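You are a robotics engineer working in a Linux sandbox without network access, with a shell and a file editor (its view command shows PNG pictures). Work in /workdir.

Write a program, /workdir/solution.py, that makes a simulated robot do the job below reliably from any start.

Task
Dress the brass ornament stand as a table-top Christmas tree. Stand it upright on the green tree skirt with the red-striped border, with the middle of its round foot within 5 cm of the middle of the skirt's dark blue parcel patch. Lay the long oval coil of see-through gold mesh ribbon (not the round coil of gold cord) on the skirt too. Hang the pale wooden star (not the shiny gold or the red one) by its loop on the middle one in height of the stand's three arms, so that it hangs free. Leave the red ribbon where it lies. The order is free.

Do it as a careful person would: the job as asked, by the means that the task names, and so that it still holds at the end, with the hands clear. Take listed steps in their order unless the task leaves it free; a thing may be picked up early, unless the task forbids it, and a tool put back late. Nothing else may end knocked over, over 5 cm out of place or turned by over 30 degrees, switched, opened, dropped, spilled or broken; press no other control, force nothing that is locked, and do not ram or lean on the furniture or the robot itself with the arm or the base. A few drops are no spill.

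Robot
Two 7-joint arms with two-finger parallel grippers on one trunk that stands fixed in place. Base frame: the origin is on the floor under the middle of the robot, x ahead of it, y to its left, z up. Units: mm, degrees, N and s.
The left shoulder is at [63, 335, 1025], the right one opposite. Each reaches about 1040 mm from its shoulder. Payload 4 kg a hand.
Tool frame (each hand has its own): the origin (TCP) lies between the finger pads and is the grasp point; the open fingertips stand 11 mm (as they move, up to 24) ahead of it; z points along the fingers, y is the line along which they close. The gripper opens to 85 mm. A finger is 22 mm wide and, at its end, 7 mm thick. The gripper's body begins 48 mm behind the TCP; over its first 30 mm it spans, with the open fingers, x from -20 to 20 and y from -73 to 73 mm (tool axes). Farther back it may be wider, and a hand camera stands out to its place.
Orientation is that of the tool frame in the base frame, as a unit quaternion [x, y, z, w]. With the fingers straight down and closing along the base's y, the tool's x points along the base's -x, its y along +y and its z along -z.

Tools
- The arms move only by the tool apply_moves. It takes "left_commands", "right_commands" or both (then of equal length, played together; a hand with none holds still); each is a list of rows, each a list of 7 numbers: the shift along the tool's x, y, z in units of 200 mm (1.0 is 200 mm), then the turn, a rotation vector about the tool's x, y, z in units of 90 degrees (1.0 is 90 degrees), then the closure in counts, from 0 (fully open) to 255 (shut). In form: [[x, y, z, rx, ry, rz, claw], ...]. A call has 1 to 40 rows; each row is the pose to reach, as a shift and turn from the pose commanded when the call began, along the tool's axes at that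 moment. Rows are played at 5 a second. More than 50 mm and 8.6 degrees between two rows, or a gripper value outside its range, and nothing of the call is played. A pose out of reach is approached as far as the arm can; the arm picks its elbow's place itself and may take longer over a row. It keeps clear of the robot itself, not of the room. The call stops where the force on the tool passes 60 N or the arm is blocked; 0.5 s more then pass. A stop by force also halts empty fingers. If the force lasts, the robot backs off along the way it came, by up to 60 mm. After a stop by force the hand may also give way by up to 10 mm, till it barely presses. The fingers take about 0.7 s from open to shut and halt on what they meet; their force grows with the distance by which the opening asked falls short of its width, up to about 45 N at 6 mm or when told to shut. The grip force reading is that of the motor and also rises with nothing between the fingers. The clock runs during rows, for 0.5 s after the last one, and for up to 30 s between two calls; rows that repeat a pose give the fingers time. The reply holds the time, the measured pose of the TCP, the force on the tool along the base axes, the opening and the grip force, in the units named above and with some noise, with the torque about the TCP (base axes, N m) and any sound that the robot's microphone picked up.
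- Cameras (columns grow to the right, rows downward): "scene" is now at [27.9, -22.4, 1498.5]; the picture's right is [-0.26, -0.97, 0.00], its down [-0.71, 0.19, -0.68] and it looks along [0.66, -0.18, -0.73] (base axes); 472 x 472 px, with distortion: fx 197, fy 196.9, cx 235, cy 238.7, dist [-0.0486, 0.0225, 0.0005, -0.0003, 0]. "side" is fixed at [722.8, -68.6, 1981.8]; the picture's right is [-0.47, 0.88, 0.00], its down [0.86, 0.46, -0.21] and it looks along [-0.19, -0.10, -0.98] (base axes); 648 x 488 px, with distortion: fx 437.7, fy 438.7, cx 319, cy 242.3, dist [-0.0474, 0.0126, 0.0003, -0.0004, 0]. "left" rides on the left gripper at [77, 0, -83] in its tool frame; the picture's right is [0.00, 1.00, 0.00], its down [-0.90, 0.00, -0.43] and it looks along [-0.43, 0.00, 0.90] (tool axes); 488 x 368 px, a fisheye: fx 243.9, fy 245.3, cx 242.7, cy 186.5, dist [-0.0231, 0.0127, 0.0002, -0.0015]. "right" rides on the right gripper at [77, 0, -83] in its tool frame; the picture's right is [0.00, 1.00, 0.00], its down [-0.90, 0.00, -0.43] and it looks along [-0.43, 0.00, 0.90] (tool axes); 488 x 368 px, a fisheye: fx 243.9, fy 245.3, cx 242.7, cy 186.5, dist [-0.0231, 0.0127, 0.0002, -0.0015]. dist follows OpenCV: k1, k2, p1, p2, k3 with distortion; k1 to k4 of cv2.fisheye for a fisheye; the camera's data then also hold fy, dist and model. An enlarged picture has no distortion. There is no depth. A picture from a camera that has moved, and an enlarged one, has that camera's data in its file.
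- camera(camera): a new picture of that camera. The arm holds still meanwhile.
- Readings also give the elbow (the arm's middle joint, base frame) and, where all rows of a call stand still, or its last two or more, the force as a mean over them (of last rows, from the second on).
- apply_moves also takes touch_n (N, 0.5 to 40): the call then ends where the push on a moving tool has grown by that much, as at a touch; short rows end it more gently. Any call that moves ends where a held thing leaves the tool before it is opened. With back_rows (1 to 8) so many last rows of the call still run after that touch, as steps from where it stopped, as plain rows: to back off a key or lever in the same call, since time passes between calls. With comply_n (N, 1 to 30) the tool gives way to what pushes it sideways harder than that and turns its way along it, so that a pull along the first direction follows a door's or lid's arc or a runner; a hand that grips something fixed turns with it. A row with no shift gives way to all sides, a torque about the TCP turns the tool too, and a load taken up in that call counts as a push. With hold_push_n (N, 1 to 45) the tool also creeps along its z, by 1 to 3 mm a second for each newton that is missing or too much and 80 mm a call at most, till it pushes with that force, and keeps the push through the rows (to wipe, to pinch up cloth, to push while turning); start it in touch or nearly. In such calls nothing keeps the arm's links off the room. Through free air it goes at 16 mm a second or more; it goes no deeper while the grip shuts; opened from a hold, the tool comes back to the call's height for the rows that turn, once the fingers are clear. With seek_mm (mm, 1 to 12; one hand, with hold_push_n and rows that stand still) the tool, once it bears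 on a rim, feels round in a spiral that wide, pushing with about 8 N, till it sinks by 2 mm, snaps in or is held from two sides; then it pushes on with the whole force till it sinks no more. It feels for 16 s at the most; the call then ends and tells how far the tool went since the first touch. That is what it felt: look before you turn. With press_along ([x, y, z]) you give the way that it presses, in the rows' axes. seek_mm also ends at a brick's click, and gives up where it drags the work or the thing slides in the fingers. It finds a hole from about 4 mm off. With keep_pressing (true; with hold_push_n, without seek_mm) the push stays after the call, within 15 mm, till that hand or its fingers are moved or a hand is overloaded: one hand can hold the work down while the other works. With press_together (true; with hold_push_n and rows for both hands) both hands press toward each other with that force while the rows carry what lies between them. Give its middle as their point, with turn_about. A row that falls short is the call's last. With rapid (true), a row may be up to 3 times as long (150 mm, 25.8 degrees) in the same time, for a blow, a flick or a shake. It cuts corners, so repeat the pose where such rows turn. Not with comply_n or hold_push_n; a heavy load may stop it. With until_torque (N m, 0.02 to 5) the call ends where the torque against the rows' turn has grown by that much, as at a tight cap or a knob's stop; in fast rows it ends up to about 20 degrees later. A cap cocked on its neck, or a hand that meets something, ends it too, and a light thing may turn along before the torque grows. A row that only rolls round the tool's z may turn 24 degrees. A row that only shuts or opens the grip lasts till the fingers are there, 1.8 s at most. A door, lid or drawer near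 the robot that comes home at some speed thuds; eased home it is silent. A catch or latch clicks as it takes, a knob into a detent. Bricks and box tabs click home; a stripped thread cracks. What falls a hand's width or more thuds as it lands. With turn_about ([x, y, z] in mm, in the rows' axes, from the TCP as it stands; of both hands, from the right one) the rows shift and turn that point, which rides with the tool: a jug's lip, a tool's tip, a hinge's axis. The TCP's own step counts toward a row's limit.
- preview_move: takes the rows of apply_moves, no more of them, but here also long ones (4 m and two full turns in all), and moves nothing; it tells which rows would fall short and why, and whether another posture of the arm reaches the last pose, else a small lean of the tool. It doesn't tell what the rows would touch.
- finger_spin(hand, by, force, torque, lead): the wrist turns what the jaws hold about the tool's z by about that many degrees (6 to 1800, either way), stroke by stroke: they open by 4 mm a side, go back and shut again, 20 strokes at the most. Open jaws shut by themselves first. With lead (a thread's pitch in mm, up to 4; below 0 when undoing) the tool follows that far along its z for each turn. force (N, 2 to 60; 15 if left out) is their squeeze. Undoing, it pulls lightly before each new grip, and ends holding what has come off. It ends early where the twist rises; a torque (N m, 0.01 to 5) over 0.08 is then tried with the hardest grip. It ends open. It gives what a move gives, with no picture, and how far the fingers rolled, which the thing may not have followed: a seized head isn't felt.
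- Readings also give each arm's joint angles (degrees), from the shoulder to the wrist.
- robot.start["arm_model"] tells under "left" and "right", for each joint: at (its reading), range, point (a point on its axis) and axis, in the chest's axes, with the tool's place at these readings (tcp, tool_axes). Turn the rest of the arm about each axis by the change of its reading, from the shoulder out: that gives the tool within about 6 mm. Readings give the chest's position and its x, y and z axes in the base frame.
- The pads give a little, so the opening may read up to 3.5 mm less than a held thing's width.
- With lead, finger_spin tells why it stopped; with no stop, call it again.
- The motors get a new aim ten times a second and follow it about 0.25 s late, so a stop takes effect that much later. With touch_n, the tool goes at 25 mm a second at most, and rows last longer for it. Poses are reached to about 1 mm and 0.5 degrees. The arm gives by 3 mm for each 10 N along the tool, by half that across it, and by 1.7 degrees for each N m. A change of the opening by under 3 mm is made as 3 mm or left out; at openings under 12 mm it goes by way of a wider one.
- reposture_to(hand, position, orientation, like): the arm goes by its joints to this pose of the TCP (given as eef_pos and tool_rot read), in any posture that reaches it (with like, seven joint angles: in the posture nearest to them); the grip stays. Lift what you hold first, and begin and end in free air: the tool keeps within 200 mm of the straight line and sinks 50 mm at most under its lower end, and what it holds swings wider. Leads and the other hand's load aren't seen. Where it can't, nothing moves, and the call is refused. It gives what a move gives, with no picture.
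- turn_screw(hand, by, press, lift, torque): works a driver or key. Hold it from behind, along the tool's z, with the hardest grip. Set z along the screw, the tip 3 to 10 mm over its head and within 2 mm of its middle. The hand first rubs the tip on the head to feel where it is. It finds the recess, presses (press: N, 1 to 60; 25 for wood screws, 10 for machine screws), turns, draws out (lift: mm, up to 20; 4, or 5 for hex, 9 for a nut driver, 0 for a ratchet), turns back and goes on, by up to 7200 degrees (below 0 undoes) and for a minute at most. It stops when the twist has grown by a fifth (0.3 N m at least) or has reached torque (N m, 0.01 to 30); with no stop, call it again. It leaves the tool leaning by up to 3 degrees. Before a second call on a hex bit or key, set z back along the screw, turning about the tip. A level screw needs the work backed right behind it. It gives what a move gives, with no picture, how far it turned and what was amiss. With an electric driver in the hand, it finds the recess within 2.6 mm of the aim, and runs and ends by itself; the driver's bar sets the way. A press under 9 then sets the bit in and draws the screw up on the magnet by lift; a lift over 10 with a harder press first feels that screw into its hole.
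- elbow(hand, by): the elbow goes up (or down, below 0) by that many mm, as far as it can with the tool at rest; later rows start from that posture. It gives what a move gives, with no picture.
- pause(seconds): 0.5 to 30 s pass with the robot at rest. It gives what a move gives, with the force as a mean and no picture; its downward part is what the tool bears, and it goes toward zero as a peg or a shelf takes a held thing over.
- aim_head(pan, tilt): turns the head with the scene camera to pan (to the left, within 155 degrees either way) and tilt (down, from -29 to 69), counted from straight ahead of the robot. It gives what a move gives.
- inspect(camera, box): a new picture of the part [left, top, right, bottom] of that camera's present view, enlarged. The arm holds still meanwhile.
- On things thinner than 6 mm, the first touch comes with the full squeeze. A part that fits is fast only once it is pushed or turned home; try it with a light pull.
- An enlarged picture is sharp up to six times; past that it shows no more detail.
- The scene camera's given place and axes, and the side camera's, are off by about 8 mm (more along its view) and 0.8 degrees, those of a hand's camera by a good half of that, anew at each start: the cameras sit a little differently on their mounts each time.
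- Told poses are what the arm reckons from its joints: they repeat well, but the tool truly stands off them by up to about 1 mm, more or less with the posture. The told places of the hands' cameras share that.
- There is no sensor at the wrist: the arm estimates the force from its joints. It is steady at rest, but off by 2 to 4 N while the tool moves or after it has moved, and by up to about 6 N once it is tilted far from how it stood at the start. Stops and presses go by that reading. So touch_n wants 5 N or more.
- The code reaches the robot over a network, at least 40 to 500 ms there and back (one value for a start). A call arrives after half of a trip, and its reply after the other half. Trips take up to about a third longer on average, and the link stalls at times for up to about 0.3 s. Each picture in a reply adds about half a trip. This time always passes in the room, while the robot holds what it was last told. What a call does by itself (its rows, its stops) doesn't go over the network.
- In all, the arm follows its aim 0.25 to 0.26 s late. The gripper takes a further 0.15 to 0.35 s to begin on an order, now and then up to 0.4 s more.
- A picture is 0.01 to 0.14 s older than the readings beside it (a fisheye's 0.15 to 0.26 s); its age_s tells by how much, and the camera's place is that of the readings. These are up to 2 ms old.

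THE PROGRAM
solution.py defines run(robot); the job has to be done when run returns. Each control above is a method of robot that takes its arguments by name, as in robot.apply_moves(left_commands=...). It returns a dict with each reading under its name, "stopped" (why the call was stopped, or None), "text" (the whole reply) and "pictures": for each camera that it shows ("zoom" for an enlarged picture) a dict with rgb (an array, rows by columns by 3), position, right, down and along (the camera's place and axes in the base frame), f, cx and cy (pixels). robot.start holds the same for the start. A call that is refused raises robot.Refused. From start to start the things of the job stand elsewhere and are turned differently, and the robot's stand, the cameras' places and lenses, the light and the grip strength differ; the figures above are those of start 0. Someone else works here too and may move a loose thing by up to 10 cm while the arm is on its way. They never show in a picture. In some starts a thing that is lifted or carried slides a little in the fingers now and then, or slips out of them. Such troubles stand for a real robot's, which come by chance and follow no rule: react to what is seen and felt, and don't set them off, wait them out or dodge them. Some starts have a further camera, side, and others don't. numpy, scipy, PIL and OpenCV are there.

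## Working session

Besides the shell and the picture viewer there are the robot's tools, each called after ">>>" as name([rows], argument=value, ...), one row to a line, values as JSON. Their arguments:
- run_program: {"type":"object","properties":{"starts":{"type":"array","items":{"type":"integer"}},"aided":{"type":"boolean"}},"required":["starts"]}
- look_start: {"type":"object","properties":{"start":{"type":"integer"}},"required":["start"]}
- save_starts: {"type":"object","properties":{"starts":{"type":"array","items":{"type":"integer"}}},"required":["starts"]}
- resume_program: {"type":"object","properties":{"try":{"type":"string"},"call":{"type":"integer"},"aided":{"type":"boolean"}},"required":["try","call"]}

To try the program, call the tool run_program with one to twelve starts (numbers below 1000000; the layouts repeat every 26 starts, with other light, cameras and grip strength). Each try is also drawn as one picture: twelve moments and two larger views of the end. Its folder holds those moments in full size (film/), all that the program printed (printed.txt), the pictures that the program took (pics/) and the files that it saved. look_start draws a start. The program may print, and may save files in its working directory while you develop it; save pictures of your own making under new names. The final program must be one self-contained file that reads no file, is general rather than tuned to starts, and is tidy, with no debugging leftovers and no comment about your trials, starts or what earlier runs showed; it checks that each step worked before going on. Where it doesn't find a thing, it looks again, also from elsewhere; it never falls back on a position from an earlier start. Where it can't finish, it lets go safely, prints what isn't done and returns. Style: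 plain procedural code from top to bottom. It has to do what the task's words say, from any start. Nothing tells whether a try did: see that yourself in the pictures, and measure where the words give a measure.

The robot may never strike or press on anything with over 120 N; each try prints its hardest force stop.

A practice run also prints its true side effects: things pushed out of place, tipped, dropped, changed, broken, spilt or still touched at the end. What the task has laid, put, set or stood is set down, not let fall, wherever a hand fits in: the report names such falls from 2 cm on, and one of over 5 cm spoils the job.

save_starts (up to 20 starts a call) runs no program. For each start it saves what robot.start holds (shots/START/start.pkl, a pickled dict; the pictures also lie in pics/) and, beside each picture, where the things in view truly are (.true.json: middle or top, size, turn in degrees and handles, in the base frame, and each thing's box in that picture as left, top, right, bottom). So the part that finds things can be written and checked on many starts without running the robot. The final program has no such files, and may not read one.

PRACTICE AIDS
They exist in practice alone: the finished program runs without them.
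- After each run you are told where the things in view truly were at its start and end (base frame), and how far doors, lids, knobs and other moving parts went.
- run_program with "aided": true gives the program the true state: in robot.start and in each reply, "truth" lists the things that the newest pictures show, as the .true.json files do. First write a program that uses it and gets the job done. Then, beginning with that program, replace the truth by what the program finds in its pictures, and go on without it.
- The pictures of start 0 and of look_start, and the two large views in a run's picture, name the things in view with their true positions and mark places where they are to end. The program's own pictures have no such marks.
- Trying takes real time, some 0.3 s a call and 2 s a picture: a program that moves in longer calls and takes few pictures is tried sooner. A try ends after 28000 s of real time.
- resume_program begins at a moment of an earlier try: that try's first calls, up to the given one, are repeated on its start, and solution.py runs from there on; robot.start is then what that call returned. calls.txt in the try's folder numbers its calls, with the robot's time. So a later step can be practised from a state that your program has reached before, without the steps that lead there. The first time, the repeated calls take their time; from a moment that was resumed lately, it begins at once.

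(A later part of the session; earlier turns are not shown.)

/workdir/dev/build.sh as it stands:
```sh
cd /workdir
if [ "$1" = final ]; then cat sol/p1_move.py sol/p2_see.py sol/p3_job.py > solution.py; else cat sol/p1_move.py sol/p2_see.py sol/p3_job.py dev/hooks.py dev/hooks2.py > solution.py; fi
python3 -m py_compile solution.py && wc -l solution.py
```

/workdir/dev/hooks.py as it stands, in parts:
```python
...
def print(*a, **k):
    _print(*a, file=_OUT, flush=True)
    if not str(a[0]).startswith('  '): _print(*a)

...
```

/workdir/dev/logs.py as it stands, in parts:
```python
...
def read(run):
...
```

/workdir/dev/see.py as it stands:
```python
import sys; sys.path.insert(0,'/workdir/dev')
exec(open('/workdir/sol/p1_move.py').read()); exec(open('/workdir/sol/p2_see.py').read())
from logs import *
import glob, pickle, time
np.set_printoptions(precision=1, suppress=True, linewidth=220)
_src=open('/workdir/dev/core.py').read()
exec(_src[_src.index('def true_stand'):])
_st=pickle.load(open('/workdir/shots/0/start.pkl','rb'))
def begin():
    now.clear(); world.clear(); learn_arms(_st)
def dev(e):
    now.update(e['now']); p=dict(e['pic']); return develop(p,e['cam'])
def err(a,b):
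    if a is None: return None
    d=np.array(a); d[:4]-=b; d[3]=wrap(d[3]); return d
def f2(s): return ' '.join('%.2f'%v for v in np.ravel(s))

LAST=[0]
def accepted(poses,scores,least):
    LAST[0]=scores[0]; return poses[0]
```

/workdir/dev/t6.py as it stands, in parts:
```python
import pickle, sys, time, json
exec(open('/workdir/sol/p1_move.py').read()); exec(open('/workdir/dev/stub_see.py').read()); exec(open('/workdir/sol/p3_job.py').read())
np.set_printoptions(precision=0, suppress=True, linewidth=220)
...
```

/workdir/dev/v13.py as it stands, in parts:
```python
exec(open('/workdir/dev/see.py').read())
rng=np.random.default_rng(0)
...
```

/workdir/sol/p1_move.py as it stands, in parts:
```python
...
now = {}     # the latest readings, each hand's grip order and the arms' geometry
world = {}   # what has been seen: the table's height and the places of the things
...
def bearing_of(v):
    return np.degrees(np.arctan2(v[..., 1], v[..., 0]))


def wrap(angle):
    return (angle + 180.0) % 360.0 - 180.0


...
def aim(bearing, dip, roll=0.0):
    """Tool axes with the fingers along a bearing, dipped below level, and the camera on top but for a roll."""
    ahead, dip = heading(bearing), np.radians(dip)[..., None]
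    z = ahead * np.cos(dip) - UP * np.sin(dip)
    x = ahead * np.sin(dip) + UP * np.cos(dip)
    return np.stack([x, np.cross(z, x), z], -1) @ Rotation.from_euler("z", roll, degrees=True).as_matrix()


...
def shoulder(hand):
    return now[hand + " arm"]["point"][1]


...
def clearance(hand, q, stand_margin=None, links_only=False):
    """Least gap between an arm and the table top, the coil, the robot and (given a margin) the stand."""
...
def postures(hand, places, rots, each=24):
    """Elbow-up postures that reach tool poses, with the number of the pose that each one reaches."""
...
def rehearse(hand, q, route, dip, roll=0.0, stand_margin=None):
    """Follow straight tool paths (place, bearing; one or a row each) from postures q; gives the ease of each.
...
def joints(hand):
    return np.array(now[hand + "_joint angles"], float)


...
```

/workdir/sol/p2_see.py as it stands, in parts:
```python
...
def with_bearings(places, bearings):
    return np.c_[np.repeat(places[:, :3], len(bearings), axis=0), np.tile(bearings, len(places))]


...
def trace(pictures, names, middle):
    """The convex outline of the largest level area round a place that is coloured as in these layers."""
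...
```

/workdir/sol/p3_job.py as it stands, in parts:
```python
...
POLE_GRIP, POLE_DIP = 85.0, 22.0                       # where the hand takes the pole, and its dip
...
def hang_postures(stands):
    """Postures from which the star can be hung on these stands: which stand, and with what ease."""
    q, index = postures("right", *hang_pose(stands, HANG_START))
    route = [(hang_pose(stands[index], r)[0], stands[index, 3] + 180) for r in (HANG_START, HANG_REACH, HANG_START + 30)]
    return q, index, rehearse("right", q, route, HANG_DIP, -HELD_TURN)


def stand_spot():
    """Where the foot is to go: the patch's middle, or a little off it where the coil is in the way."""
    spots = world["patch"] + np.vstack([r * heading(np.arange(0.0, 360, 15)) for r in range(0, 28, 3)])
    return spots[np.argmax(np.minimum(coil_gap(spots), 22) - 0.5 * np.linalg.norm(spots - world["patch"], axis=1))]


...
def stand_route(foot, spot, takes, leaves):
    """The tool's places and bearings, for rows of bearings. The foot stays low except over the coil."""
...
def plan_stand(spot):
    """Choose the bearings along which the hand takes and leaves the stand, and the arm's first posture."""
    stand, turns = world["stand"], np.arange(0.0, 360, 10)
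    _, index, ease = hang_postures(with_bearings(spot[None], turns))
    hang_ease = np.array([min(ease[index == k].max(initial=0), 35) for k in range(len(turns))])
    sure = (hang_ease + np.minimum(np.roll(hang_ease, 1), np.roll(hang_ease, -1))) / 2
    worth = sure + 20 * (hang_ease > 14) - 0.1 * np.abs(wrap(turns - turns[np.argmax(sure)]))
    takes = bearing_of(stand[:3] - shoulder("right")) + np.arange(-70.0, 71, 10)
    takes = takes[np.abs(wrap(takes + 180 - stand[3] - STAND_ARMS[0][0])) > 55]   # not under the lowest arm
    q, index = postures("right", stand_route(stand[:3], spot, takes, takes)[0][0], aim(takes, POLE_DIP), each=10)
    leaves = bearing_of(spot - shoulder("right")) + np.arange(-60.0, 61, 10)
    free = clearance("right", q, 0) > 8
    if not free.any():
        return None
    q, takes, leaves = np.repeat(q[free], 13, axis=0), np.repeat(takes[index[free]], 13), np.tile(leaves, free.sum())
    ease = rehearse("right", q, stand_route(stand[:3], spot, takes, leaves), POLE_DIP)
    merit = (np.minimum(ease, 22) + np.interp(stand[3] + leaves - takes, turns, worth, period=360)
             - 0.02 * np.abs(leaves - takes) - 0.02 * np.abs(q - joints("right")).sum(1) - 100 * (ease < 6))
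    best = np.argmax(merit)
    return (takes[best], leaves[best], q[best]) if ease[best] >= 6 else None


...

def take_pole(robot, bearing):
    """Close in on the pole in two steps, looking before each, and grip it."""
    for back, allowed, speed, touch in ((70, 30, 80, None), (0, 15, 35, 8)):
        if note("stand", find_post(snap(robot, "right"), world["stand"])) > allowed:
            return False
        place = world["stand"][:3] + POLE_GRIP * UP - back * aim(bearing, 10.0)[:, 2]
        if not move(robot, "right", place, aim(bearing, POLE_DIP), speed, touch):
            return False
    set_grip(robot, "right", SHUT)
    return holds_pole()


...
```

```bash
cd /workdir && grep -v '^   #[0-9]' runs/014_start0/trace.txt | grep -v '## TRUE' | cut -c1-170; echo; grep -v '^   #[0-9]' runs/014_start27/trace.txt | grep -v '## TRUE' | cut -c1-170
```

```text
  > survey 
    @ find_stand [ 474.7 -450.9  762.4  332.1] 0.49 ok err [-0.2  1.4  2.4  1.1]
    @ find_coil [699.1 380.9 763.2   0.9] 0.66 ok err 
    @ find_star [428.8 -80.3 761.1  53.7   0.    0. ] 0.79 ok err [ -1.2  -0.3   1.1 143.7]
  < survey True t38
  table 763.2 patch [686.6 153.4 773.2] true [692. 149.]
  > lay_ribbon 
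  > locate left coil 
    @ find_coil [701.6 380.9 763.2   0.9] 0.91 ok err 
  < locate True t57
  > carry_ribbon {'wary': True}
    @ coil check 0.24
  < carry_ribbon None t100
  > locate left coil 
    @ find_coil [679.2 -45.9 773.2 -38.4] 0.71 ok err 
  < locate True t105
  < lay_ribbon True t105
  > place_stand 
  > locate right stand 
    @ find_stand [ 474.  -450.9  759.   332.2] 0.78 ok err [-0.9  1.4 -1.   1.2]
  < locate True t123
  > carry_stand 
    @ find_post [ 473.  -452.5  762.3  332.2] 0.93 ok err [-1.8 -0.2  2.3  1.2]
    @ find_post [ 473.5 -452.5  762.8  332.2] 0.77 ok err [-1.3 -0.2  2.8  1.2]
  < carry_stand None t168
  > locate right stand 
    @ find_stand [686.4 156.6 768.4   7.2] 0.63 ok err [-1.   2.1 -1.6  1.2]
  < locate True t174
  > carry_stand 
    @ find_post [686.4 152.  773.9   7.2] 0.88 ok err [-0.9 -2.5  3.9  1.2]
    @ find_post [686.4 153.  774.7   7.2] 0.70 ok err [-0.9 -1.4  4.7  1.2]
  < carry_stand None t202
  > locate right stand 
    @ find_stand [686.6 156.8 768.    7.5] 0.64 ok err [-0.7  2.3 -2.   1.5]
  < locate True t207
  > carry_stand 
    @ find_post [686.4 152.3 773.2   7.5] 0.87 ok err [-0.9 -2.2  3.2  1.5]
    @ find_post [686.2 153.3 774.3   7.5] 0.70 ok err [-1.1 -1.1  4.3  1.5]
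  < carry_stand None t235
  > locate right stand 
    @ find_stand [678.5 151.1 772.7   7.1] 0.63 ok err [-2.8 -2.4  3.7  1.1]
  < locate True t240
  > carry_stand 
    @ find_post [679.6 151.  772.5   7.1] 0.82 ok err [-1.7 -2.4  3.5  1.1]
    @ find_post [680.2 152.3 773.7   7.1] 0.76 ok err [-1.1 -1.1  4.7  1.1]
  < carry_stand None t268
  > locate right stand 
    @ find_stand [673.7 153.1 767.    7.6] 0.59 ok err [-0.6  1.7 -3.   1.6]
  < locate True t272
  > carry_stand 
    @ find_post [673.2 149.3 772.4   7.6] 0.80 ok err [-1.1 -2.1  2.4  1.6]
    @ find_post [673.3 149.8 774.6   7.6] 0.63 ok err [-1.  -1.6  4.6  1.6]
  < carry_stand None t300
  > locate right stand 
    @ find_stand [672.5 153.7 768.2   7.4] 0.61 ok err [-0.8  2.3 -1.8  1.4]
  < locate True t305
  < place_stand True t305
  > hang_star 
  > locate right star 
    @ find_star [429.6 -81.1 759.3 270.5   0.    0. ] 1.25 ok err [-0.4 -1.1 -0.7  0.5]
    @ find_star [429.6 -81.2 759.7 270.5   0.    0. ] 1.21 ok err [-0.4 -1.2 -0.3  0.5]
  < locate True t310
  > pick_star [] 
    @ find_star [430.8 -80.2 760.4 270.5   0.    0. ] 1.23 ok err [ 0.8 -0.2  0.4  0.5]
    @ find_star [430.8 -80.4 760.6 270.5   0.    0. ] 1.16 ok err [ 0.8 -0.4  0.6  0.5]
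  < pick_star (18.0, 90.0) t349
  > thread_star True 
  < thread_star False t349
  > put_star_down (18.0, 90.0) 
  < put_star_down None t364
  > place_stand 
  > locate right stand 
    @ find_stand [673.4 153.  768.1   7.8] 0.71 ok err [ 0.1  1.5 -1.9  1.8]
  < locate True t370
  > carry_stand 
    @ find_post [670.4 151.1 774.2   7.8] 0.80 ok err [-2.9 -0.3  4.2  1.8]
    @ find_post [671.4 151.5 773.7   7.8] 0.87 ok err [-1.9  0.   3.7  1.8]
  < carry_stand None t409
  > locate right stand 
    @ find_stand [683.6 145.7 775.8 316.4] 0.78 ok err [-2.1 -0.   5.8  0.4]
  < locate True t416
  > carry_stand 
   REFUSED reposture_to it found no way there; nothing moved
    @ find_post [682.5 143.9 774.6 316.4] 0.65 ok err [-3.2 -1.9  4.6  0.4]
    @ find_post [684.2 144.1 773.4 316.4] 0.75 ok err [-1.5 -1.6  3.4  0.4]
  < carry_stand None t462
  > locate right stand 
    @ find_stand [687.8 152.  771.8 256.8] 0.65 ok err [-2.6 -1.   1.8  0.8]
  < locate True t475
  < place_stand True t475
  > locate right star 
    @ find_star [427.6 -81.4 761.8 330.2   0.    0. ] 1.24 ok err [-0.5  0.1  1.8  0.2]
  < locate True t480
  > pick_star [] 
    @ find_star [428.5 -81.4 759.3 330.2   0.    0. ] 1.12 ok err [ 0.4  0.1 -0.7  0.2]
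    @ find_star [428.6 -81.  759.8 330.    0.    0. ] 1.08 ok err [ 0.5  0.5 -0.2  0. ]
  < pick_star (18.0, 90.0) t506
  > thread_star 
  > thread_loop 
    @ find_held_loop [56.4 14.3 11.7] 0.63 ok err 
    @ find_arms [688.1 150.9 769.5 256.7] 0.55 ok err [-2.3 -2.1 -0.5  0.7]
    @ find_held_loop [56.4 14.3 11.7] 0.52 ok err 
    @ find_held_loop [56.5 14.2 11.8] 0.36 ok err 
  < thread_loop 3.315370271397171 t526
  < thread_star True t535
  > star_hangs 
    @ find_hung_star [ 2.3  0.7 64.1  0.2] 0.83 ok err 
  < star_hangs True t535
  < hang_star True t535
  > locate right stand 
    @ find_stand [688.  151.7 774.5 252.5] 0.49 ok err [-2.4 -1.3  4.5 -3.5]
  < locate True t542
  > locate left coil 
    @ find_coil [676.7 -48.4 773.2 -40.3] 0.68 ok err 
  < locate True t563
cpu 62 s

  > survey 
    @ find_stand [ 443.7 -524.4  760.   304.8] 0.35 ok err [-1.1  2.6 -0.  -0.2]
    @ find_coil [695.  281.9 768.2   0.9] 0.66 ok err 
    @ find_star [ 428.4 -178.   766.8  126.2    0.     0. ] 0.45 ok err [  -1.6    2.     6.8 -143.8]
  < survey True t40
  table 768.2 patch [695.   56.9 778.2] true [692.  49.]
  > lay_ribbon 
  > locate left coil 
    @ find_coil [702.5 281.9 768.2   0.9] 0.81 ok err 
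  < locate True t67
  > carry_ribbon {'wary': True}
    @ coil check 0.30
  < carry_ribbon None t109
  > locate left coil 
   REFUSED reposture_to it found no way there; nothing moved
    @ find_coil [ 686.  -147.3  778.2  -42.2] 0.83 ok err 
  < locate True t123
  < lay_ribbon True t123
  > place_stand 
  > locate right stand 
    @ find_stand [ 442.3 -522.9  764.1  305. ] 0.69 ok err [-2.5  4.1  4.1  0. ]
  < locate True t145
  > carry_stand 
    @ find_post [ 443.  -527.5  763.1  305. ] 0.82 ok err [-1.8 -0.5  3.1  0. ]
    @ find_post [ 442.6 -528.2  764.3  305. ] 0.70 ok err [-2.1 -1.2  4.3  0. ]
  < carry_stand None t197
  > locate right stand 
    @ find_stand [693.9  59.6 770.3 333.8] 0.73 ok err [-2.3  0.4  0.3  0.8]
  < locate True t201
  > carry_stand 
    @ find_post [695.   57.  774.5 333.8] 0.84 ok err [-1.2 -2.2  4.5  0.8]
    @ find_post [695.4  55.8 776.2 333.8] 0.65 ok err [-0.8 -3.4  6.2  0.8]
  < carry_stand None t236
  > locate right stand 
    @ find_stand [699.6  54.7 770.9 255.5] 0.76 ok err [-2.8  0.7  0.9 -0.5]
  < locate True t246
  < place_stand True t246
  > hang_star 
  > locate right star 
    @ find_star [ 429.7 -179.4  762.4  270.2    0.     0. ] 1.15 ok err [-0.3  0.6  2.4  0.2]
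    @ find_star [ 429.7 -179.5  762.4  270.2    0.     0. ] 1.18 ok err [-0.3  0.5  2.4  0.2]
  < locate True t250
  > pick_star [] 
    @ find_star [ 430.5 -178.8  759.6  270.     0.     0. ] 1.22 ok err [ 0.5  1.2 -0.4  0. ]
    @ find_star [ 430.7 -179.8  760.3  270.     0.     0. ] 1.16 ok err [0.7 0.2 0.3 0. ]
  < pick_star (18.0, 90.0) t278
  > thread_star True 
   REFUSED reposture_to it found no way there; nothing moved
  > thread_loop True 
    @ find_held_loop [46.8 15.7 -1.5] 0.68 ok err 
    @ find_arms [701.3  52.2 769.6 256.1] 0.46 ok err [-1.1 -1.8 -0.4  0.1]
    @ find_held_loop [46.8 15.8 -1.5] 0.65 ok err 
    @ find_held_loop [47.  15.6 -1.2] 0.52 ok err 
  < thread_loop 3.4758849496778907 t300
  < thread_star True t309
  > star_hangs 
    @ find_hung_star [ 1.4  0.8 60.2  0.2] 0.84 ok err 
  < star_hangs True t309
  < hang_star True t309
  > locate right stand 
    @ find_stand [700.   54.5 770.1 256. ] 0.61 ok err [-2.4  0.5  0.1  0. ]
  < locate True t315
  > locate left coil 
    @ find_coil [ 686.  -147.3  778.2  -42.2] 0.79 ok err 
  < locate True t335
cpu 39 s
```

```bash
cd /workdir && cat > dev/x1.py <<'EOF'
exec(open('/workdir/dev/see.py').read()); exec(open('/workdir/sol/p3_job.py').read())
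L=read('runs/014_start0'); begin()
idx=[i for i,e in enumerate(L) if 'take_pole' in e['tag']][::2]
for i in idx[:2]:
    e=L[i-1]; now.update(e['now']); world.update(L[i]['world']); world['table']=float(world['table'])
    spot=stand_spot(); stand=world['stand']; print('stand',stand,'spot',spot,'q',joints('right'))
    turns=np.arange(0.,360,10)
    _, index, ease = hang_postures(with_bearings(spot[None], turns))
    print('hang',[(int(t),int(ease[index==k].max(initial=0))) for k,t in enumerate(turns) if ease[index==k].max(initial=0)>0])
    takes = bearing_of(stand[:3] - shoulder("right")) + np.arange(-90.0, 91, 10)
    q, index = postures("right", stand_route(stand[:3], spot, takes, takes)[0][0], aim(takes, POLE_DIP), each=10)
    leaves = bearing_of(spot - shoulder("right")) + np.arange(-90.0, 91, 10)
    free = clearance("right", q, 0) > 8
    n=len(leaves)
    Q, T, V = np.repeat(q[free], n, axis=0), np.repeat(takes[index[free]], n), np.tile(leaves, free.sum())
    ease = rehearse("right", Q, stand_route(stand[:3], spot, T, V), POLE_DIP)
    print('leave',' '*9,*['%4d'%v for v in leaves])
    for t in takes: print('take %4d (%4d)'%(t,wrap(t+180-stand[3]-130)),*['%4d'%max(ease[(T==t)&(V==v)].max(initial=-9),-9) for v in leaves])
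EOF
python3 dev/x1.py
```

```text
stand [ 474.  -450.9  759.   332.2] spot [686.6 153.4 773.2] q [-26.  -33.3  19.2 101.1 -16.1  80.8  42.2]
hang [(160, 15), (170, 18), (180, 30), (190, 32), (200, 19), (210, 12), (220, 9), (230, 16), (240, 27), (250, 41), (260, 53), (270, 40), (280, 10)]
leave            -52  -42  -32  -22  -12   -2    7   17   27   37   47   57   67   77   87   97  107  117  127
take -106 ( -28)   -9   -9   -9    8    8    8    8    8    8    6    6    6   -9   -9   -9   -9   -9   -9   -9
take  -96 ( -18)   -9   -9   -9   12   13   21   20   12    6    4    2    1    1    1    1    4   -9   -9   -9
take  -86 (  -8)   -9   -9   -9   23   24   24   34   30   24   21   23   19   15   12    9    6   -9   -9   -9
take  -76 (   1)   -9   -9   -9   23   25   25   25   25   23   21   19   15   12    9    6    3   -9   -9   -9
take  -66 (  11)   -9   -9   -9   16   16   16   16   16   16   15   14   11    7    5    2    0   -9   -9   -9
take  -56 (  21)   -9   -9   -9    6    6    6    6    6    6    6    5    4    2    0   -1   -3   -9   -9   -9
take  -46 (  31)   -9   -9   -9   -9   -9   -9   -9   -9   -9   -9   -9   -9   -9   -9   -9   -9   -9   -9   -9
take  -36 (  41)   -9   -9   -9   -9   -9   -9   -9   -9   -9   -9   -9   -9   -9   -9   -9   -9   -9   -9   -9
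take  -26 (  51)   -9   -9   -9   -9   -9   -9   -9   -9   -9   -9   -9   -9   -9   -9   -9   -9   -9   -9   -9
take  -16 (  61)   -9   -9   -9   -9   -9   -9   -9   -9   -9   -9   -9   -9   -9   -9   -9   -9   -9   -9   -9
take   -6 (  71)   -9   -9   -9   -9   -9   -9   -9   -9   -9   -9   -9   -9   -9   -9   -9   -9   -9   -9   -9
take    3 (  81)   -9   -9   -9   -9   -9   -9   -9   -9   -9   -9   -9   -9   -9   -9   -9   -9   -9   -9   -9
take   13 (  91)   -9   -9   -9   -9   -9   -9   -9   -9   -9   -9   -9   -9   -9   -9   -9   -9   -9   -9   -9
take   23 ( 101)   -9   -9   -9   -9   -8   -6   -5   -3   -2    0    1    3   -9    6    7    7   -9   -9   -9
take   33 ( 111)   -9   -9   -9   -5   -4   -2   -1    0    2    5    7   10   11   13   15   16   -9   -9   -9
take   43 ( 121)   -9   -9   -9   -3   -1    0    2    4    7   10   13   15   17   20   22   21   -9   -9   -9
take   53 ( 131)   -9   -9   -9    0    1    3    5    8   11   14   18   20   24   27   30   21   -9   -9   -9
take   63 ( 141)   -9   -9   -9    2    4    7    9   12   15   19   23   22   22   26   31   21   -9   -9   -9
take   73 ( 151)   -9   -9   -9    4    7    9   12   13   13   13   13   13   13   20   26   21   -9   -9   -9
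stand [686.4 156.6 768.4   7.2] spot [686.6 153.4 773.2] q [ -5.7  16.    2.5  93.6 -65.1  68.9 101. ]
hang [(160, 15), (170, 18), (180, 30), (190, 32), (200, 19), (210, 12), (220, 9), (230, 16), (240, 27), (250, 41), (260, 53), (270, 40), (280, 10)]
leave            -52  -42  -32  -22  -12   -2    7   17   27   37   47   57   67   77   87   97  107  117  127
take  -51 (  -9)   -9   -9   -9   -9   -9   -9   -9   -9   -9   -9   -9   -9   -9   -9   -9   -9   -9   -9   -9
take  -41 (   0)   -9   -9   -9   -9   -9   -9   -9   -9   -9   -9   -9   -9   -9   -9   -9   -9   -9   -9   -9
take  -31 (  10)   -9   -9   -9   -9   -9   -9   -9   -9   -9   -9   -9   -9   -9   -9   -9   -9   -9   -9   -9
take  -21 (  20)   -9   -9   -9   22   22   22   22   22   22   21   22   19   -9   -9   -9   -9   -9   -9   -9
take  -11 (  30)   -9   -9   -9   23   39   34   34   31   24   21   24   24   -9   -9   -9   -9   -9   -9   -9
take   -1 (  40)   -9   -9   -9   23   29   29   22   13    9   -1   -9   -9   -9   -9   -9   -9   -9   -9   -9
take    8 (  50)   -9   -9   -9   23   29   29   29   29   24   21   24   17   -9   -9   -9   -9   -9   -9   -9
take   18 (  60)   -9   -9   -9   23   29   29   29   29   24   21   24   21   -9   -9   -9   -9   -9   -9   -9
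take   28 (  70)   -9   -9   -9   23   24   24   24   24   24   21   24   23   23   23   23   21   -9   -9   -9
take   38 (  80)   -9   -9   -9   22   22   22   22   22   22   22   22   21   21   21   21   21   -9   -9   -9
take   48 (  90)   -9   -9   -9   23   25   25   25   25   24   22   25   24   24   24   24   21   -9   -9   -9
take   58 ( 100)   -9   -9   -9   15   15   15   24   27   23   21   24   29   29   29   29   22   -9   -9   -9
take   68 ( 110)   -9   -9   -9   -9   -9   -9   -9   14   23   20   23   29   29   29   29   22   -9   -9   -9
take   78 ( 120)   -9   -9   -9    3   -2    0   17   28   23   21   24   29   29   29   29   22   -9   -9   -9
take   88 ( 130)   -9   -9   -9   -9   -9   -9   -9   20   23   20   23   29   29   29   29   22   -9   -9   -9
take   98 ( 140)   -9   -9   -9   -9   -9   -9   -9   20   21   20   21   21   21   21   21   21   -9   -9   -9
take  108 ( 150)   -9   -9   -9   -9   -9   -9   -9   -9   -9   -9   -9   -9   -9   -9   -9   -9   -9   -9   -9
take  118 ( 160)   -9   -9   -9   -9   -9   -9   -9   -9   -9   -9   -9   -9   -9   -9   -9   -9   -9   -9   -9
take  128 ( 170)   -9   -9   -9   -9   -9   -9   -9   -9   -9   -9   -9   -9   -9   -9   -9   -9   -9   -9   -9
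```

```bash
cd /workdir && python3 - <<'EOF'
s=open('sol/p3_job.py').read()
s=s.replace('''    worth = sure + 20 * (hang_ease > 14) - 0.1 * np.abs(wrap(turns - turns[np.argmax(sure)]))
''','''    worth = sure + 20 * (hang_ease > 14) - 0.35 * np.abs(wrap(turns[:, None] - turns[sure >= 0.6 * sure.max()])).min(1)
''')
open('sol/p3_job.py','w').write(s)
EOF
bash dev/build.sh
cat > dev/rep.py <<'EOF'
import sys,re,numpy as np
for f in sys.argv[1:]:
    L=open(f+'/trace.txt').read().split('\n')
    cnt=lambda s: sum(s in l for l in L)
    low={}
    for l in L:
        m=re.match(r'\s+@ (\w+) \[.*?\] ([\d.-]+) ok',l)
        if m: low.setdefault(m[1][5:],[]).append(float(m[2]))
    print('==',f[5:],'rib',cnt('> carry_ribbon'),'stand',cnt('> carry_stand'),'pick',cnt('> pick_star'),'thread',cnt('> thread_loop'),'put',cnt('> put_star'),'rej',cnt('REJECTED'),
          ' '.join('%s %.2f'%(k,min(v[1:] if k in('star','stand','coil') and len(v)>1 else v)) for k,v in low.items()),*[l.strip()[7:] for l in L if 'coil check' in l][:1],*[l for l in L if 'ot done' in l or 'Nothing' in l])
    op={'l':85,'r':85}
    for i,l in enumerate(L):
        m=re.match(r'\s+#(\d+) t(\d+) (\S+) (\w) p(\[.*?\]) q(\[.*?\]) F(\[.*?\]) o([\d.]+)/(\d+) (.*)',l)
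        if m:
            h=m[4]; o=float(m[8])
            if m[10].strip() and 'as much as was asked' not in m[10]: print('    STOP',m[1],m[3],m[5],m[7],m[10][:130])
            elif op[h]<80 and o<80 and abs(o-op[h])>1.5 and not 57<o<60: print('    OPENING',m[1],'t',m[2],m[3],h,m[5],op[h],'->',o)
            op[h]=o
        elif 'REJECTED' in l: print('  ',l.strip()[:140])
EOF
```

```text
1233 solution.py
```

>>> run_program(starts=[52,53,54,55,56,57,58,59,60,61,62,63], aided=true)

```text
start 52: the program ran to its end; ended at 326 s after 126 calls; force stops 0; side effects: none; picture: runs/015_start52/film.png
truly, at the start (base frame, mm): brass ornament stand middle [489.0, -442.0, 952.0], turned -144.0 degrees; tree skirt middle [726.0, 66.0, 766.0], its own corners [[579.0, -86.0, 771.0], [580.0, -85.0, 776.0], [579.0, -86.0, 762.0], [579.0, -86.0, 767.0]], 26% lying open; gold wired mesh ribbon middle [708.0, 382.0, 792.0], its own corners [[569.0, 375.0, 760.0], [569.0, 375.0, 823.0], [731.0, 442.0, 823.0], [731.0, 442.0, 760.0]], 14% lying open; wooden star ornament middle [430.0, -103.0, 764.0], turned -180.0 degrees; middle arm of the stand top [537.0, -485.0, 1022.0], turned 62.0 degrees
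truly, at the end (base frame, mm): brass ornament stand middle [712.0, 142.0, 962.0], turned 141.0 degrees; tree skirt middle [726.0, 66.0, 766.0], its own corners [[579.0, -86.0, 771.0], [580.0, -85.0, 776.0], [579.0, -86.0, 762.0], [579.0, -86.0, 767.0]], 26% lying open; gold wired mesh ribbon middle [696.0, -48.0, 805.0], its own corners [[600.0, 50.0, 772.0], [597.0, 47.0, 835.0], [749.0, -21.0, 833.0], [745.0, -27.0, 771.0]], 16% lying open; wooden star ornament middle [681.0, 87.0, 978.0], turned -16.0 degrees; middle arm of the stand top [681.0, 85.0, 1032.0], turned -14.0 degrees
truly, parts that move: right back drawer slides from 0 (shut) to 320 (open) mm: 0 at the start, 0 to 0 on the way, 0 at the end; middle back drawer slides from 0 (shut) to 320 (open) mm: 0 at the start, 0 to 0 on the way, 0 at the end
cpu 37 s

start 53: the program ran to its end; ended at 326 s after 137 calls; force stops 0; side effects: none; picture: runs/015_start53/film.png
truly, at the start (base frame, mm): brass ornament stand middle [462.0, -524.0, 952.0], turned -170.0 degrees; tree skirt middle [726.0, -35.0, 766.0], its own corners [[579.0, -186.0, 771.0], [580.0, -186.0, 776.0], [579.0, -186.0, 762.0], [579.0, -186.0, 767.0]], 26% lying open; gold wired mesh ribbon middle [708.0, 281.0, 792.0], its own corners [[570.0, 275.0, 760.0], [570.0, 275.0, 823.0], [731.0, 342.0, 823.0], [731.0, 342.0, 760.0]], 14% lying open; wooden star ornament middle [430.0, -203.0, 764.0], turned 180.0 degrees; middle arm of the stand top [485.0, -584.0, 1022.0], turned 35.0 degrees
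truly, at the end (base frame, mm): brass ornament stand middle [710.0, 47.0, 962.0], turned 139.0 degrees; tree skirt middle [726.0, -35.0, 766.0], its own corners [[579.0, -186.0, 771.0], [580.0, -186.0, 776.0], [579.0, -186.0, 762.0], [579.0, -186.0, 767.0]], 26% lying open; gold wired mesh ribbon middle [697.0, -143.0, 805.0], its own corners [[601.0, -52.0, 772.0], [600.0, -54.0, 835.0], [748.0, -118.0, 833.0], [744.0, -124.0, 771.0]], 15% lying open; wooden star ornament middle [677.0, -8.0, 978.0], turned -18.0 degrees; middle arm of the stand top [677.0, -9.0, 1032.0], turned -16.0 degrees
truly, parts that move: right back drawer slides from 0 (shut) to 320 (open) mm: 0 at the start, 0 to 0 on the way, 0 at the end; middle back drawer slides from 0 (shut) to 320 (open) mm: 0 at the start, 0 to 0 on the way, 0 at the end
cpu 36 s

start 54: the program ran to its end; ended at 305 s after 109 calls; force stops 0; side effects: none; picture: runs/015_start54/film.png
truly, at the start (base frame, mm): brass ornament stand middle [541.0, -463.0, 952.0], turned -89.0 degrees; tree skirt middle [776.0, -35.0, 766.0], its own corners [[629.0, -186.0, 771.0], [630.0, -186.0, 776.0], [629.0, -186.0, 762.0], [629.0, -186.0, 767.0]], 26% lying open; gold wired mesh ribbon middle [758.0, 281.0, 792.0], its own corners [[620.0, 275.0, 760.0], [620.0, 275.0, 823.0], [781.0, 342.0, 823.0], [781.0, 342.0, 760.0]], 14% lying open; wooden star ornament middle [480.0, -203.0, 764.0], turned 180.0 degrees; middle arm of the stand top [604.0, -450.0, 1022.0], turned 116.0 degrees
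truly, at the end (base frame, mm): brass ornament stand middle [727.0, 43.0, 962.0], turned 48.0 degrees; tree skirt middle [776.0, -35.0, 766.0], its own corners [[629.0, -186.0, 771.0], [630.0, -186.0, 776.0], [629.0, -186.0, 762.0], [629.0, -186.0, 767.0]], 26% lying open; gold wired mesh ribbon middle [740.0, -144.0, 805.0], its own corners [[643.0, -47.0, 773.0], [640.0, -51.0, 836.0], [793.0, -118.0, 833.0], [788.0, -124.0, 771.0]], 16% lying open; wooden star ornament middle [673.0, 76.0, 978.0], turned -107.0 degrees; middle arm of the stand top [672.0, 76.0, 1032.0], turned -107.0 degrees
truly, parts that move: right back drawer slides from 0 (shut) to 320 (open) mm: 0 at the start, 0 to 0 on the way, 0 at the end; middle back drawer slides from 0 (shut) to 320 (open) mm: 0 at the start, 0 to 0 on the way, 0 at the end
cpu 32 s

start 55: the program ran to its end; ended at 287 s after 109 calls; force stops 0; side effects: none; picture: runs/015_start55/film.png
truly, at the start (base frame, mm): brass ornament stand middle [580.0, -359.0, 952.0], turned 32.0 degrees; tree skirt middle [676.0, 65.0, 766.0], its own corners [[529.0, -86.0, 771.0], [530.0, -86.0, 776.0], [529.0, -86.0, 762.0], [529.0, -86.0, 767.0]], 26% lying open; gold wired mesh ribbon middle [658.0, 381.0, 792.0], its own corners [[520.0, 375.0, 760.0], [520.0, 375.0, 823.0], [681.0, 442.0, 823.0], [681.0, 442.0, 760.0]], 14% lying open; wooden star ornament middle [380.0, -103.0, 764.0], turned 180.0 degrees; middle arm of the stand top [536.0, -312.0, 1022.0], turned -123.0 degrees
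truly, at the end (base frame, mm): brass ornament stand middle [660.0, 145.0, 962.0], turned 143.0 degrees; tree skirt middle [676.0, 65.0, 766.0], its own corners [[529.0, -86.0, 771.0], [530.0, -86.0, 776.0], [529.0, -86.0, 762.0], [529.0, -86.0, 767.0]], 26% lying open; gold wired mesh ribbon middle [648.0, -48.0, 805.0], its own corners [[552.0, 49.0, 772.0], [550.0, 47.0, 835.0], [701.0, -20.0, 833.0], [697.0, -27.0, 771.0]], 16% lying open; wooden star ornament middle [632.0, 88.0, 978.0], turned -15.0 degrees; middle arm of the stand top [632.0, 87.0, 1032.0], turned -12.0 degrees
truly, parts that move: right back drawer slides from 0 (shut) to 320 (open) mm: 0 at the start, 0 to 0 on the way, 0 at the end; middle back drawer slides from 0 (shut) to 320 (open) mm: 0 at the start, 0 to 0 on the way, 0 at the end
cpu 34 s

start 56: the program ran to its end; ended at 280 s after 112 calls; force stops 0; side effects: none; picture: runs/015_start56/film.png
truly, at the start (base frame, mm): brass ornament stand middle [660.0, -540.0, 952.0], turned -23.0 degrees; tree skirt middle [776.0, 15.0, 766.0], its own corners [[629.0, -136.0, 771.0], [630.0, -136.0, 776.0], [629.0, -136.0, 762.0], [629.0, -136.0, 767.0]], 26% lying open; gold wired mesh ribbon middle [758.0, 331.0, 792.0], its own corners [[620.0, 325.0, 760.0], [620.0, 325.0, 823.0], [781.0, 392.0, 823.0], [781.0, 392.0, 760.0]], 14% lying open; wooden star ornament middle [480.0, -153.0, 764.0], turned 180.0 degrees; middle arm of the stand top [674.0, -477.0, 1022.0], turned -178.0 degrees
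truly, at the end (base frame, mm): brass ornament stand middle [730.0, 90.0, 962.0], turned 68.0 degrees; tree skirt middle [776.0, 15.0, 766.0], its own corners [[629.0, -136.0, 771.0], [630.0, -136.0, 776.0], [629.0, -136.0, 762.0], [629.0, -136.0, 767.0]], 26% lying open; gold wired mesh ribbon middle [739.0, -96.0, 805.0], its own corners [[644.0, 3.0, 773.0], [641.0, -1.0, 836.0], [792.0, -70.0, 833.0], [788.0, -77.0, 771.0]], 16% lying open; wooden star ornament middle [677.0, 102.0, 978.0], turned -87.0 degrees; middle arm of the stand top [667.0, 102.0, 1032.0], turned -87.0 degrees
truly, parts that move: right back drawer slides from 0 (shut) to 320 (open) mm: 0 at the start, 0 to 0 on the way, 0 at the end; middle back drawer slides from 0 (shut) to 320 (open) mm: 0 at the start, 0 to 0 on the way, 0 at the end
cpu 33 s

start 57: the program ran to its end; ended at 268 s after 105 calls; force stops 0; side effects: none; picture: runs/015_start57/film.png
truly, at the start (base frame, mm): brass ornament stand middle [617.0, -277.0, 952.0], turned 88.0 degrees; tree skirt middle [726.0, 65.0, 766.0], its own corners [[579.0, -86.0, 771.0], [580.0, -86.0, 776.0], [579.0, -86.0, 762.0], [579.0, -86.0, 767.0]], 26% lying open; gold wired mesh ribbon middle [708.0, 381.0, 792.0], its own corners [[570.0, 375.0, 760.0], [570.0, 375.0, 823.0], [731.0, 442.0, 823.0], [731.0, 442.0, 760.0]], 14% lying open; wooden star ornament middle [430.0, -103.0, 764.0], turned 180.0 degrees; middle arm of the stand top [554.0, -287.0, 1022.0], turned -67.0 degrees
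truly, at the end (base frame, mm): brass ornament stand middle [705.0, 147.0, 962.0], turned 138.0 degrees; tree skirt middle [726.0, 65.0, 766.0], its own corners [[579.0, -86.0, 771.0], [580.0, -86.0, 776.0], [579.0, -86.0, 762.0], [579.0, -86.0, 767.0]], 26% lying open; gold wired mesh ribbon middle [683.0, -39.0, 805.0], its own corners [[589.0, 60.0, 773.0], [586.0, 57.0, 836.0], [736.0, -12.0, 833.0], [732.0, -18.0, 771.0]], 16% lying open; wooden star ornament middle [671.0, 93.0, 978.0], turned -16.0 degrees; middle arm of the stand top [671.0, 92.0, 1032.0], turned -17.0 degrees
truly, parts that move: right back drawer slides from 0 (shut) to 320 (open) mm: 0 at the start, 0 to 0 on the way, 0 at the end; middle back drawer slides from 0 (shut) to 320 (open) mm: 0 at the start, 0 to 0 on the way, 0 at the end
cpu 33 s

start 58: the program ran to its end; ended at 349 s after 146 calls; force stops 0; side effects: tree skirt was pushed out of place; picture: runs/015_start58/film.png
truly, at the start (base frame, mm): brass ornament stand middle [527.0, -433.0, 952.0], turned 60.0 degrees; tree skirt middle [776.0, 65.0, 766.0], its own corners [[629.0, -86.0, 771.0], [630.0, -86.0, 776.0], [629.0, -86.0, 762.0], [629.0, -86.0, 767.0]], 26% lying open; gold wired mesh ribbon middle [758.0, 381.0, 792.0], its own corners [[620.0, 375.0, 760.0], [620.0, 375.0, 823.0], [781.0, 442.0, 823.0], [781.0, 442.0, 760.0]], 14% lying open; wooden star ornament middle [480.0, -103.0, 764.0], turned 180.0 degrees; middle arm of the stand top [466.0, -412.0, 1022.0], turned -95.0 degrees
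truly, at the end (base frame, mm): brass ornament stand middle [764.0, 160.0, 955.0], turned 133.0 degrees; tree skirt middle [817.0, 200.0, 773.0], its own corners [[758.0, 188.0, 785.0], [756.0, 183.0, 793.0], [661.0, 61.0, 762.0], [764.0, 187.0, 799.0]], 24% lying open; gold wired mesh ribbon middle [855.0, 164.0, 814.0], its own corners [[749.0, 260.0, 791.0], [804.0, 290.0, 784.0], [946.0, 151.0, 771.0], [884.0, 144.0, 771.0]], 17% lying open; wooden star ornament middle [727.0, 109.0, 971.0], turned -23.0 degrees; middle arm of the stand top [726.0, 108.0, 1025.0], turned -22.0 degrees
truly, parts that move: right back drawer slides from 0 (shut) to 320 (open) mm: 0 at the start, 0 to 0 on the way, 0 at the end
Not done: the mesh ribbon is not on the skirt
cpu 48 s

start 59: the program ran to its end; ended at 414 s after 160 calls; force stops 1, the hardest at 63 N; side effects: none; picture: runs/015_start59/film.png
truly, at the start (base frame, mm): brass ornament stand middle [660.0, -374.0, 952.0], turned -6.0 degrees; tree skirt middle [726.0, 65.0, 766.0], its own corners [[579.0, -86.0, 771.0], [580.0, -86.0, 776.0], [579.0, -86.0, 762.0], [579.0, -86.0, 767.0]], 26% lying open; gold wired mesh ribbon middle [708.0, 381.0, 792.0], its own corners [[570.0, 375.0, 760.0], [570.0, 375.0, 823.0], [731.0, 442.0, 823.0], [731.0, 442.0, 760.0]], 14% lying open; wooden star ornament middle [430.0, -103.0, 764.0], turned 180.0 degrees; middle arm of the stand top [655.0, -309.0, 1022.0], turned -161.0 degrees
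truly, at the end (base frame, mm): brass ornament stand middle [632.0, 104.0, 963.0], turned 145.0 degrees; tree skirt middle [726.0, 65.0, 766.0], its own corners [[579.0, -86.0, 771.0], [580.0, -86.0, 776.0], [579.0, -86.0, 762.0], [579.0, -86.0, 767.0]], 26% lying open; gold wired mesh ribbon middle [739.0, 147.0, 795.0], its own corners [[582.0, 215.0, 783.0], [620.0, 264.0, 792.0], [862.0, 140.0, 771.0], [810.0, 104.0, 771.0]], 19% lying open; wooden star ornament middle [606.0, 44.0, 978.0], turned 15.0 degrees; middle arm of the stand top [605.0, 44.0, 1032.0], turned -10.0 degrees
truly, parts that move: right back drawer slides from 0 (shut) to 320 (open) mm: 0 at the start, 0 to 0 on the way, 0 at the end
Not done: the mesh ribbon is not on the skirt
cpu 52 s

start 60: the program ran to its end; ended at 285 s after 108 calls; force stops 0; side effects: none; picture: runs/015_start60/film.png
truly, at the start (base frame, mm): brass ornament stand middle [619.0, -361.0, 952.0], turned -66.0 degrees; tree skirt middle [726.0, 65.0, 766.0], its own corners [[579.0, -86.0, 771.0], [580.0, -86.0, 776.0], [579.0, -86.0, 762.0], [579.0, -86.0, 767.0]], 26% lying open; gold wired mesh ribbon middle [708.0, 381.0, 792.0], its own corners [[570.0, 375.0, 760.0], [570.0, 375.0, 823.0], [731.0, 442.0, 823.0], [731.0, 442.0, 760.0]], 14% lying open; wooden star ornament middle [430.0, -103.0, 764.0], turned 180.0 degrees; middle arm of the stand top [671.0, -324.0, 1022.0], turned 139.0 degrees
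truly, at the end (base frame, mm): brass ornament stand middle [685.0, 140.0, 962.0], turned 77.0 degrees; tree skirt middle [726.0, 65.0, 766.0], its own corners [[579.0, -86.0, 771.0], [580.0, -86.0, 776.0], [579.0, -86.0, 762.0], [579.0, -86.0, 767.0]], 26% lying open; gold wired mesh ribbon middle [688.0, -43.0, 805.0], its own corners [[593.0, 55.0, 773.0], [590.0, 52.0, 836.0], [741.0, -16.0, 833.0], [737.0, -23.0, 771.0]], 16% lying open; wooden star ornament middle [620.0, 143.0, 978.0], turned -79.0 degrees; middle arm of the stand top [621.0, 143.0, 1032.0], turned -78.0 degrees
truly, parts that move: right back drawer slides from 0 (shut) to 320 (open) mm: 0 at the start, 0 to 0 on the way, 0 at the end; middle back drawer slides from 0 (shut) to 320 (open) mm: 0 at the start, 0 to 0 on the way, 0 at the end
cpu 33 s

start 61: the program ran to its end; ended at 329 s after 130 calls; force stops 0; side effects: none; picture: runs/015_start61/film.png
truly, at the start (base frame, mm): brass ornament stand middle [542.0, -571.0, 952.0], turned -138.0 degrees; tree skirt middle [676.0, -35.0, 766.0], its own corners [[529.0, -186.0, 771.0], [530.0, -186.0, 776.0], [529.0, -186.0, 762.0], [529.0, -186.0, 767.0]], 26% lying open; gold wired mesh ribbon middle [658.0, 281.0, 792.0], its own corners [[520.0, 275.0, 760.0], [520.0, 275.0, 823.0], [681.0, 342.0, 823.0], [681.0, 342.0, 760.0]], 14% lying open; wooden star ornament middle [380.0, -203.0, 764.0], turned 180.0 degrees; middle arm of the stand top [593.0, -610.0, 1022.0], turned 67.0 degrees
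truly, at the end (base frame, mm): brass ornament stand middle [657.0, 49.0, 962.0], turned 154.0 degrees; tree skirt middle [676.0, -35.0, 766.0], its own corners [[529.0, -186.0, 771.0], [530.0, -186.0, 776.0], [529.0, -186.0, 762.0], [529.0, -186.0, 767.0]], 26% lying open; gold wired mesh ribbon middle [638.0, -146.0, 806.0], its own corners [[544.0, -47.0, 774.0], [540.0, -52.0, 836.0], [692.0, -118.0, 833.0], [687.0, -125.0, 771.0]], 16% lying open; wooden star ornament middle [640.0, -14.0, 978.0], turned -2.0 degrees; middle arm of the stand top [640.0, -14.0, 1032.0], turned -1.0 degrees; pine cone ornament middle [375.0, 730.0, 810.0], turned -90.0 degrees
truly, parts that move: right back drawer slides from 0 (shut) to 320 (open) mm: 0 at the start, 0 to 0 on the way, 0 at the end; middle back drawer slides from 0 (shut) to 320 (open) mm: 0 at the start, 0 to 0 on the way, 0 at the end
cpu 36 s

start 62: the program ran to its end; ended at 266 s after 104 calls; force stops 0; side effects: none; picture: runs/015_start62/film.png
truly, at the start (base frame, mm): brass ornament stand middle [648.0, -441.0, 952.0], turned -120.0 degrees; tree skirt middle [726.0, 15.0, 766.0], its own corners [[579.0, -136.0, 771.0], [580.0, -136.0, 776.0], [579.0, -136.0, 762.0], [579.0, -136.0, 767.0]], 26% lying open; gold wired mesh ribbon middle [708.0, 331.0, 792.0], its own corners [[570.0, 325.0, 760.0], [570.0, 325.0, 823.0], [731.0, 392.0, 823.0], [731.0, 392.0, 760.0]], 14% lying open; wooden star ornament middle [430.0, -153.0, 764.0], turned 180.0 degrees; middle arm of the stand top [709.0, -463.0, 1022.0], turned 85.0 degrees
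truly, at the end (base frame, mm): brass ornament stand middle [707.0, 101.0, 962.0], turned 156.0 degrees; tree skirt middle [726.0, 15.0, 766.0], its own corners [[579.0, -136.0, 771.0], [580.0, -136.0, 776.0], [579.0, -136.0, 762.0], [579.0, -136.0, 767.0]], 26% lying open; gold wired mesh ribbon middle [692.0, -91.0, 805.0], its own corners [[594.0, 3.0, 772.0], [592.0, 0.0, 835.0], [746.0, -64.0, 833.0], [741.0, -71.0, 771.0]], 16% lying open; wooden star ornament middle [693.0, 40.0, 978.0], turned 1.0 degrees; middle arm of the stand top [693.0, 38.0, 1032.0], turned 1.0 degrees
truly, parts that move: right back drawer slides from 0 (shut) to 320 (open) mm: 0 at the start, 0 to 0 on the way, 0 at the end; middle back drawer slides from 0 (shut) to 320 (open) mm: 0 at the start, 0 to 0 on the way, 0 at the end
cpu 34 s

start 63: the program ran to its end; ended at 344 s after 155 calls; force stops 0; side effects: none; picture: runs/015_start63/film.png
truly, at the start (base frame, mm): brass ornament stand middle [511.0, -528.0, 952.0], turned -155.0 degrees; tree skirt middle [776.0, -35.0, 766.0], its own corners [[629.0, -186.0, 771.0], [630.0, -186.0, 776.0], [629.0, -186.0, 762.0], [629.0, -186.0, 767.0]], 26% lying open; gold wired mesh ribbon middle [758.0, 281.0, 792.0], its own corners [[620.0, 275.0, 760.0], [620.0, 275.0, 823.0], [781.0, 342.0, 823.0], [781.0, 342.0, 760.0]], 14% lying open; wooden star ornament middle [480.0, -203.0, 764.0], turned 180.0 degrees; middle arm of the stand top [548.0, -581.0, 1022.0], turned 50.0 degrees
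truly, at the end (base frame, mm): brass ornament stand middle [771.0, 61.0, 962.0], turned 149.0 degrees; tree skirt middle [776.0, -35.0, 766.0], its own corners [[629.0, -186.0, 771.0], [630.0, -186.0, 776.0], [629.0, -186.0, 762.0], [629.0, -186.0, 767.0]], 26% lying open; gold wired mesh ribbon middle [733.0, -129.0, 805.0], its own corners [[634.0, -34.0, 773.0], [631.0, -37.0, 835.0], [789.0, -103.0, 833.0], [784.0, -108.0, 771.0]], 16% lying open; wooden star ornament middle [715.0, -85.0, 799.0], turned 94.0 degrees; middle arm of the stand top [749.0, 1.0, 1032.0], turned -6.0 degrees
truly, parts that move: right back drawer slides from 0 (shut) to 320 (open) mm: 0 at the start, 0 to 0 on the way, 0 at the end; middle back drawer slides from 0 (shut) to 320 (open) mm: 0 at the start, 0 to 0 on the way, 0 at the end
Not done: the wooden star does not hang on the middle arm
cpu 56 s
```

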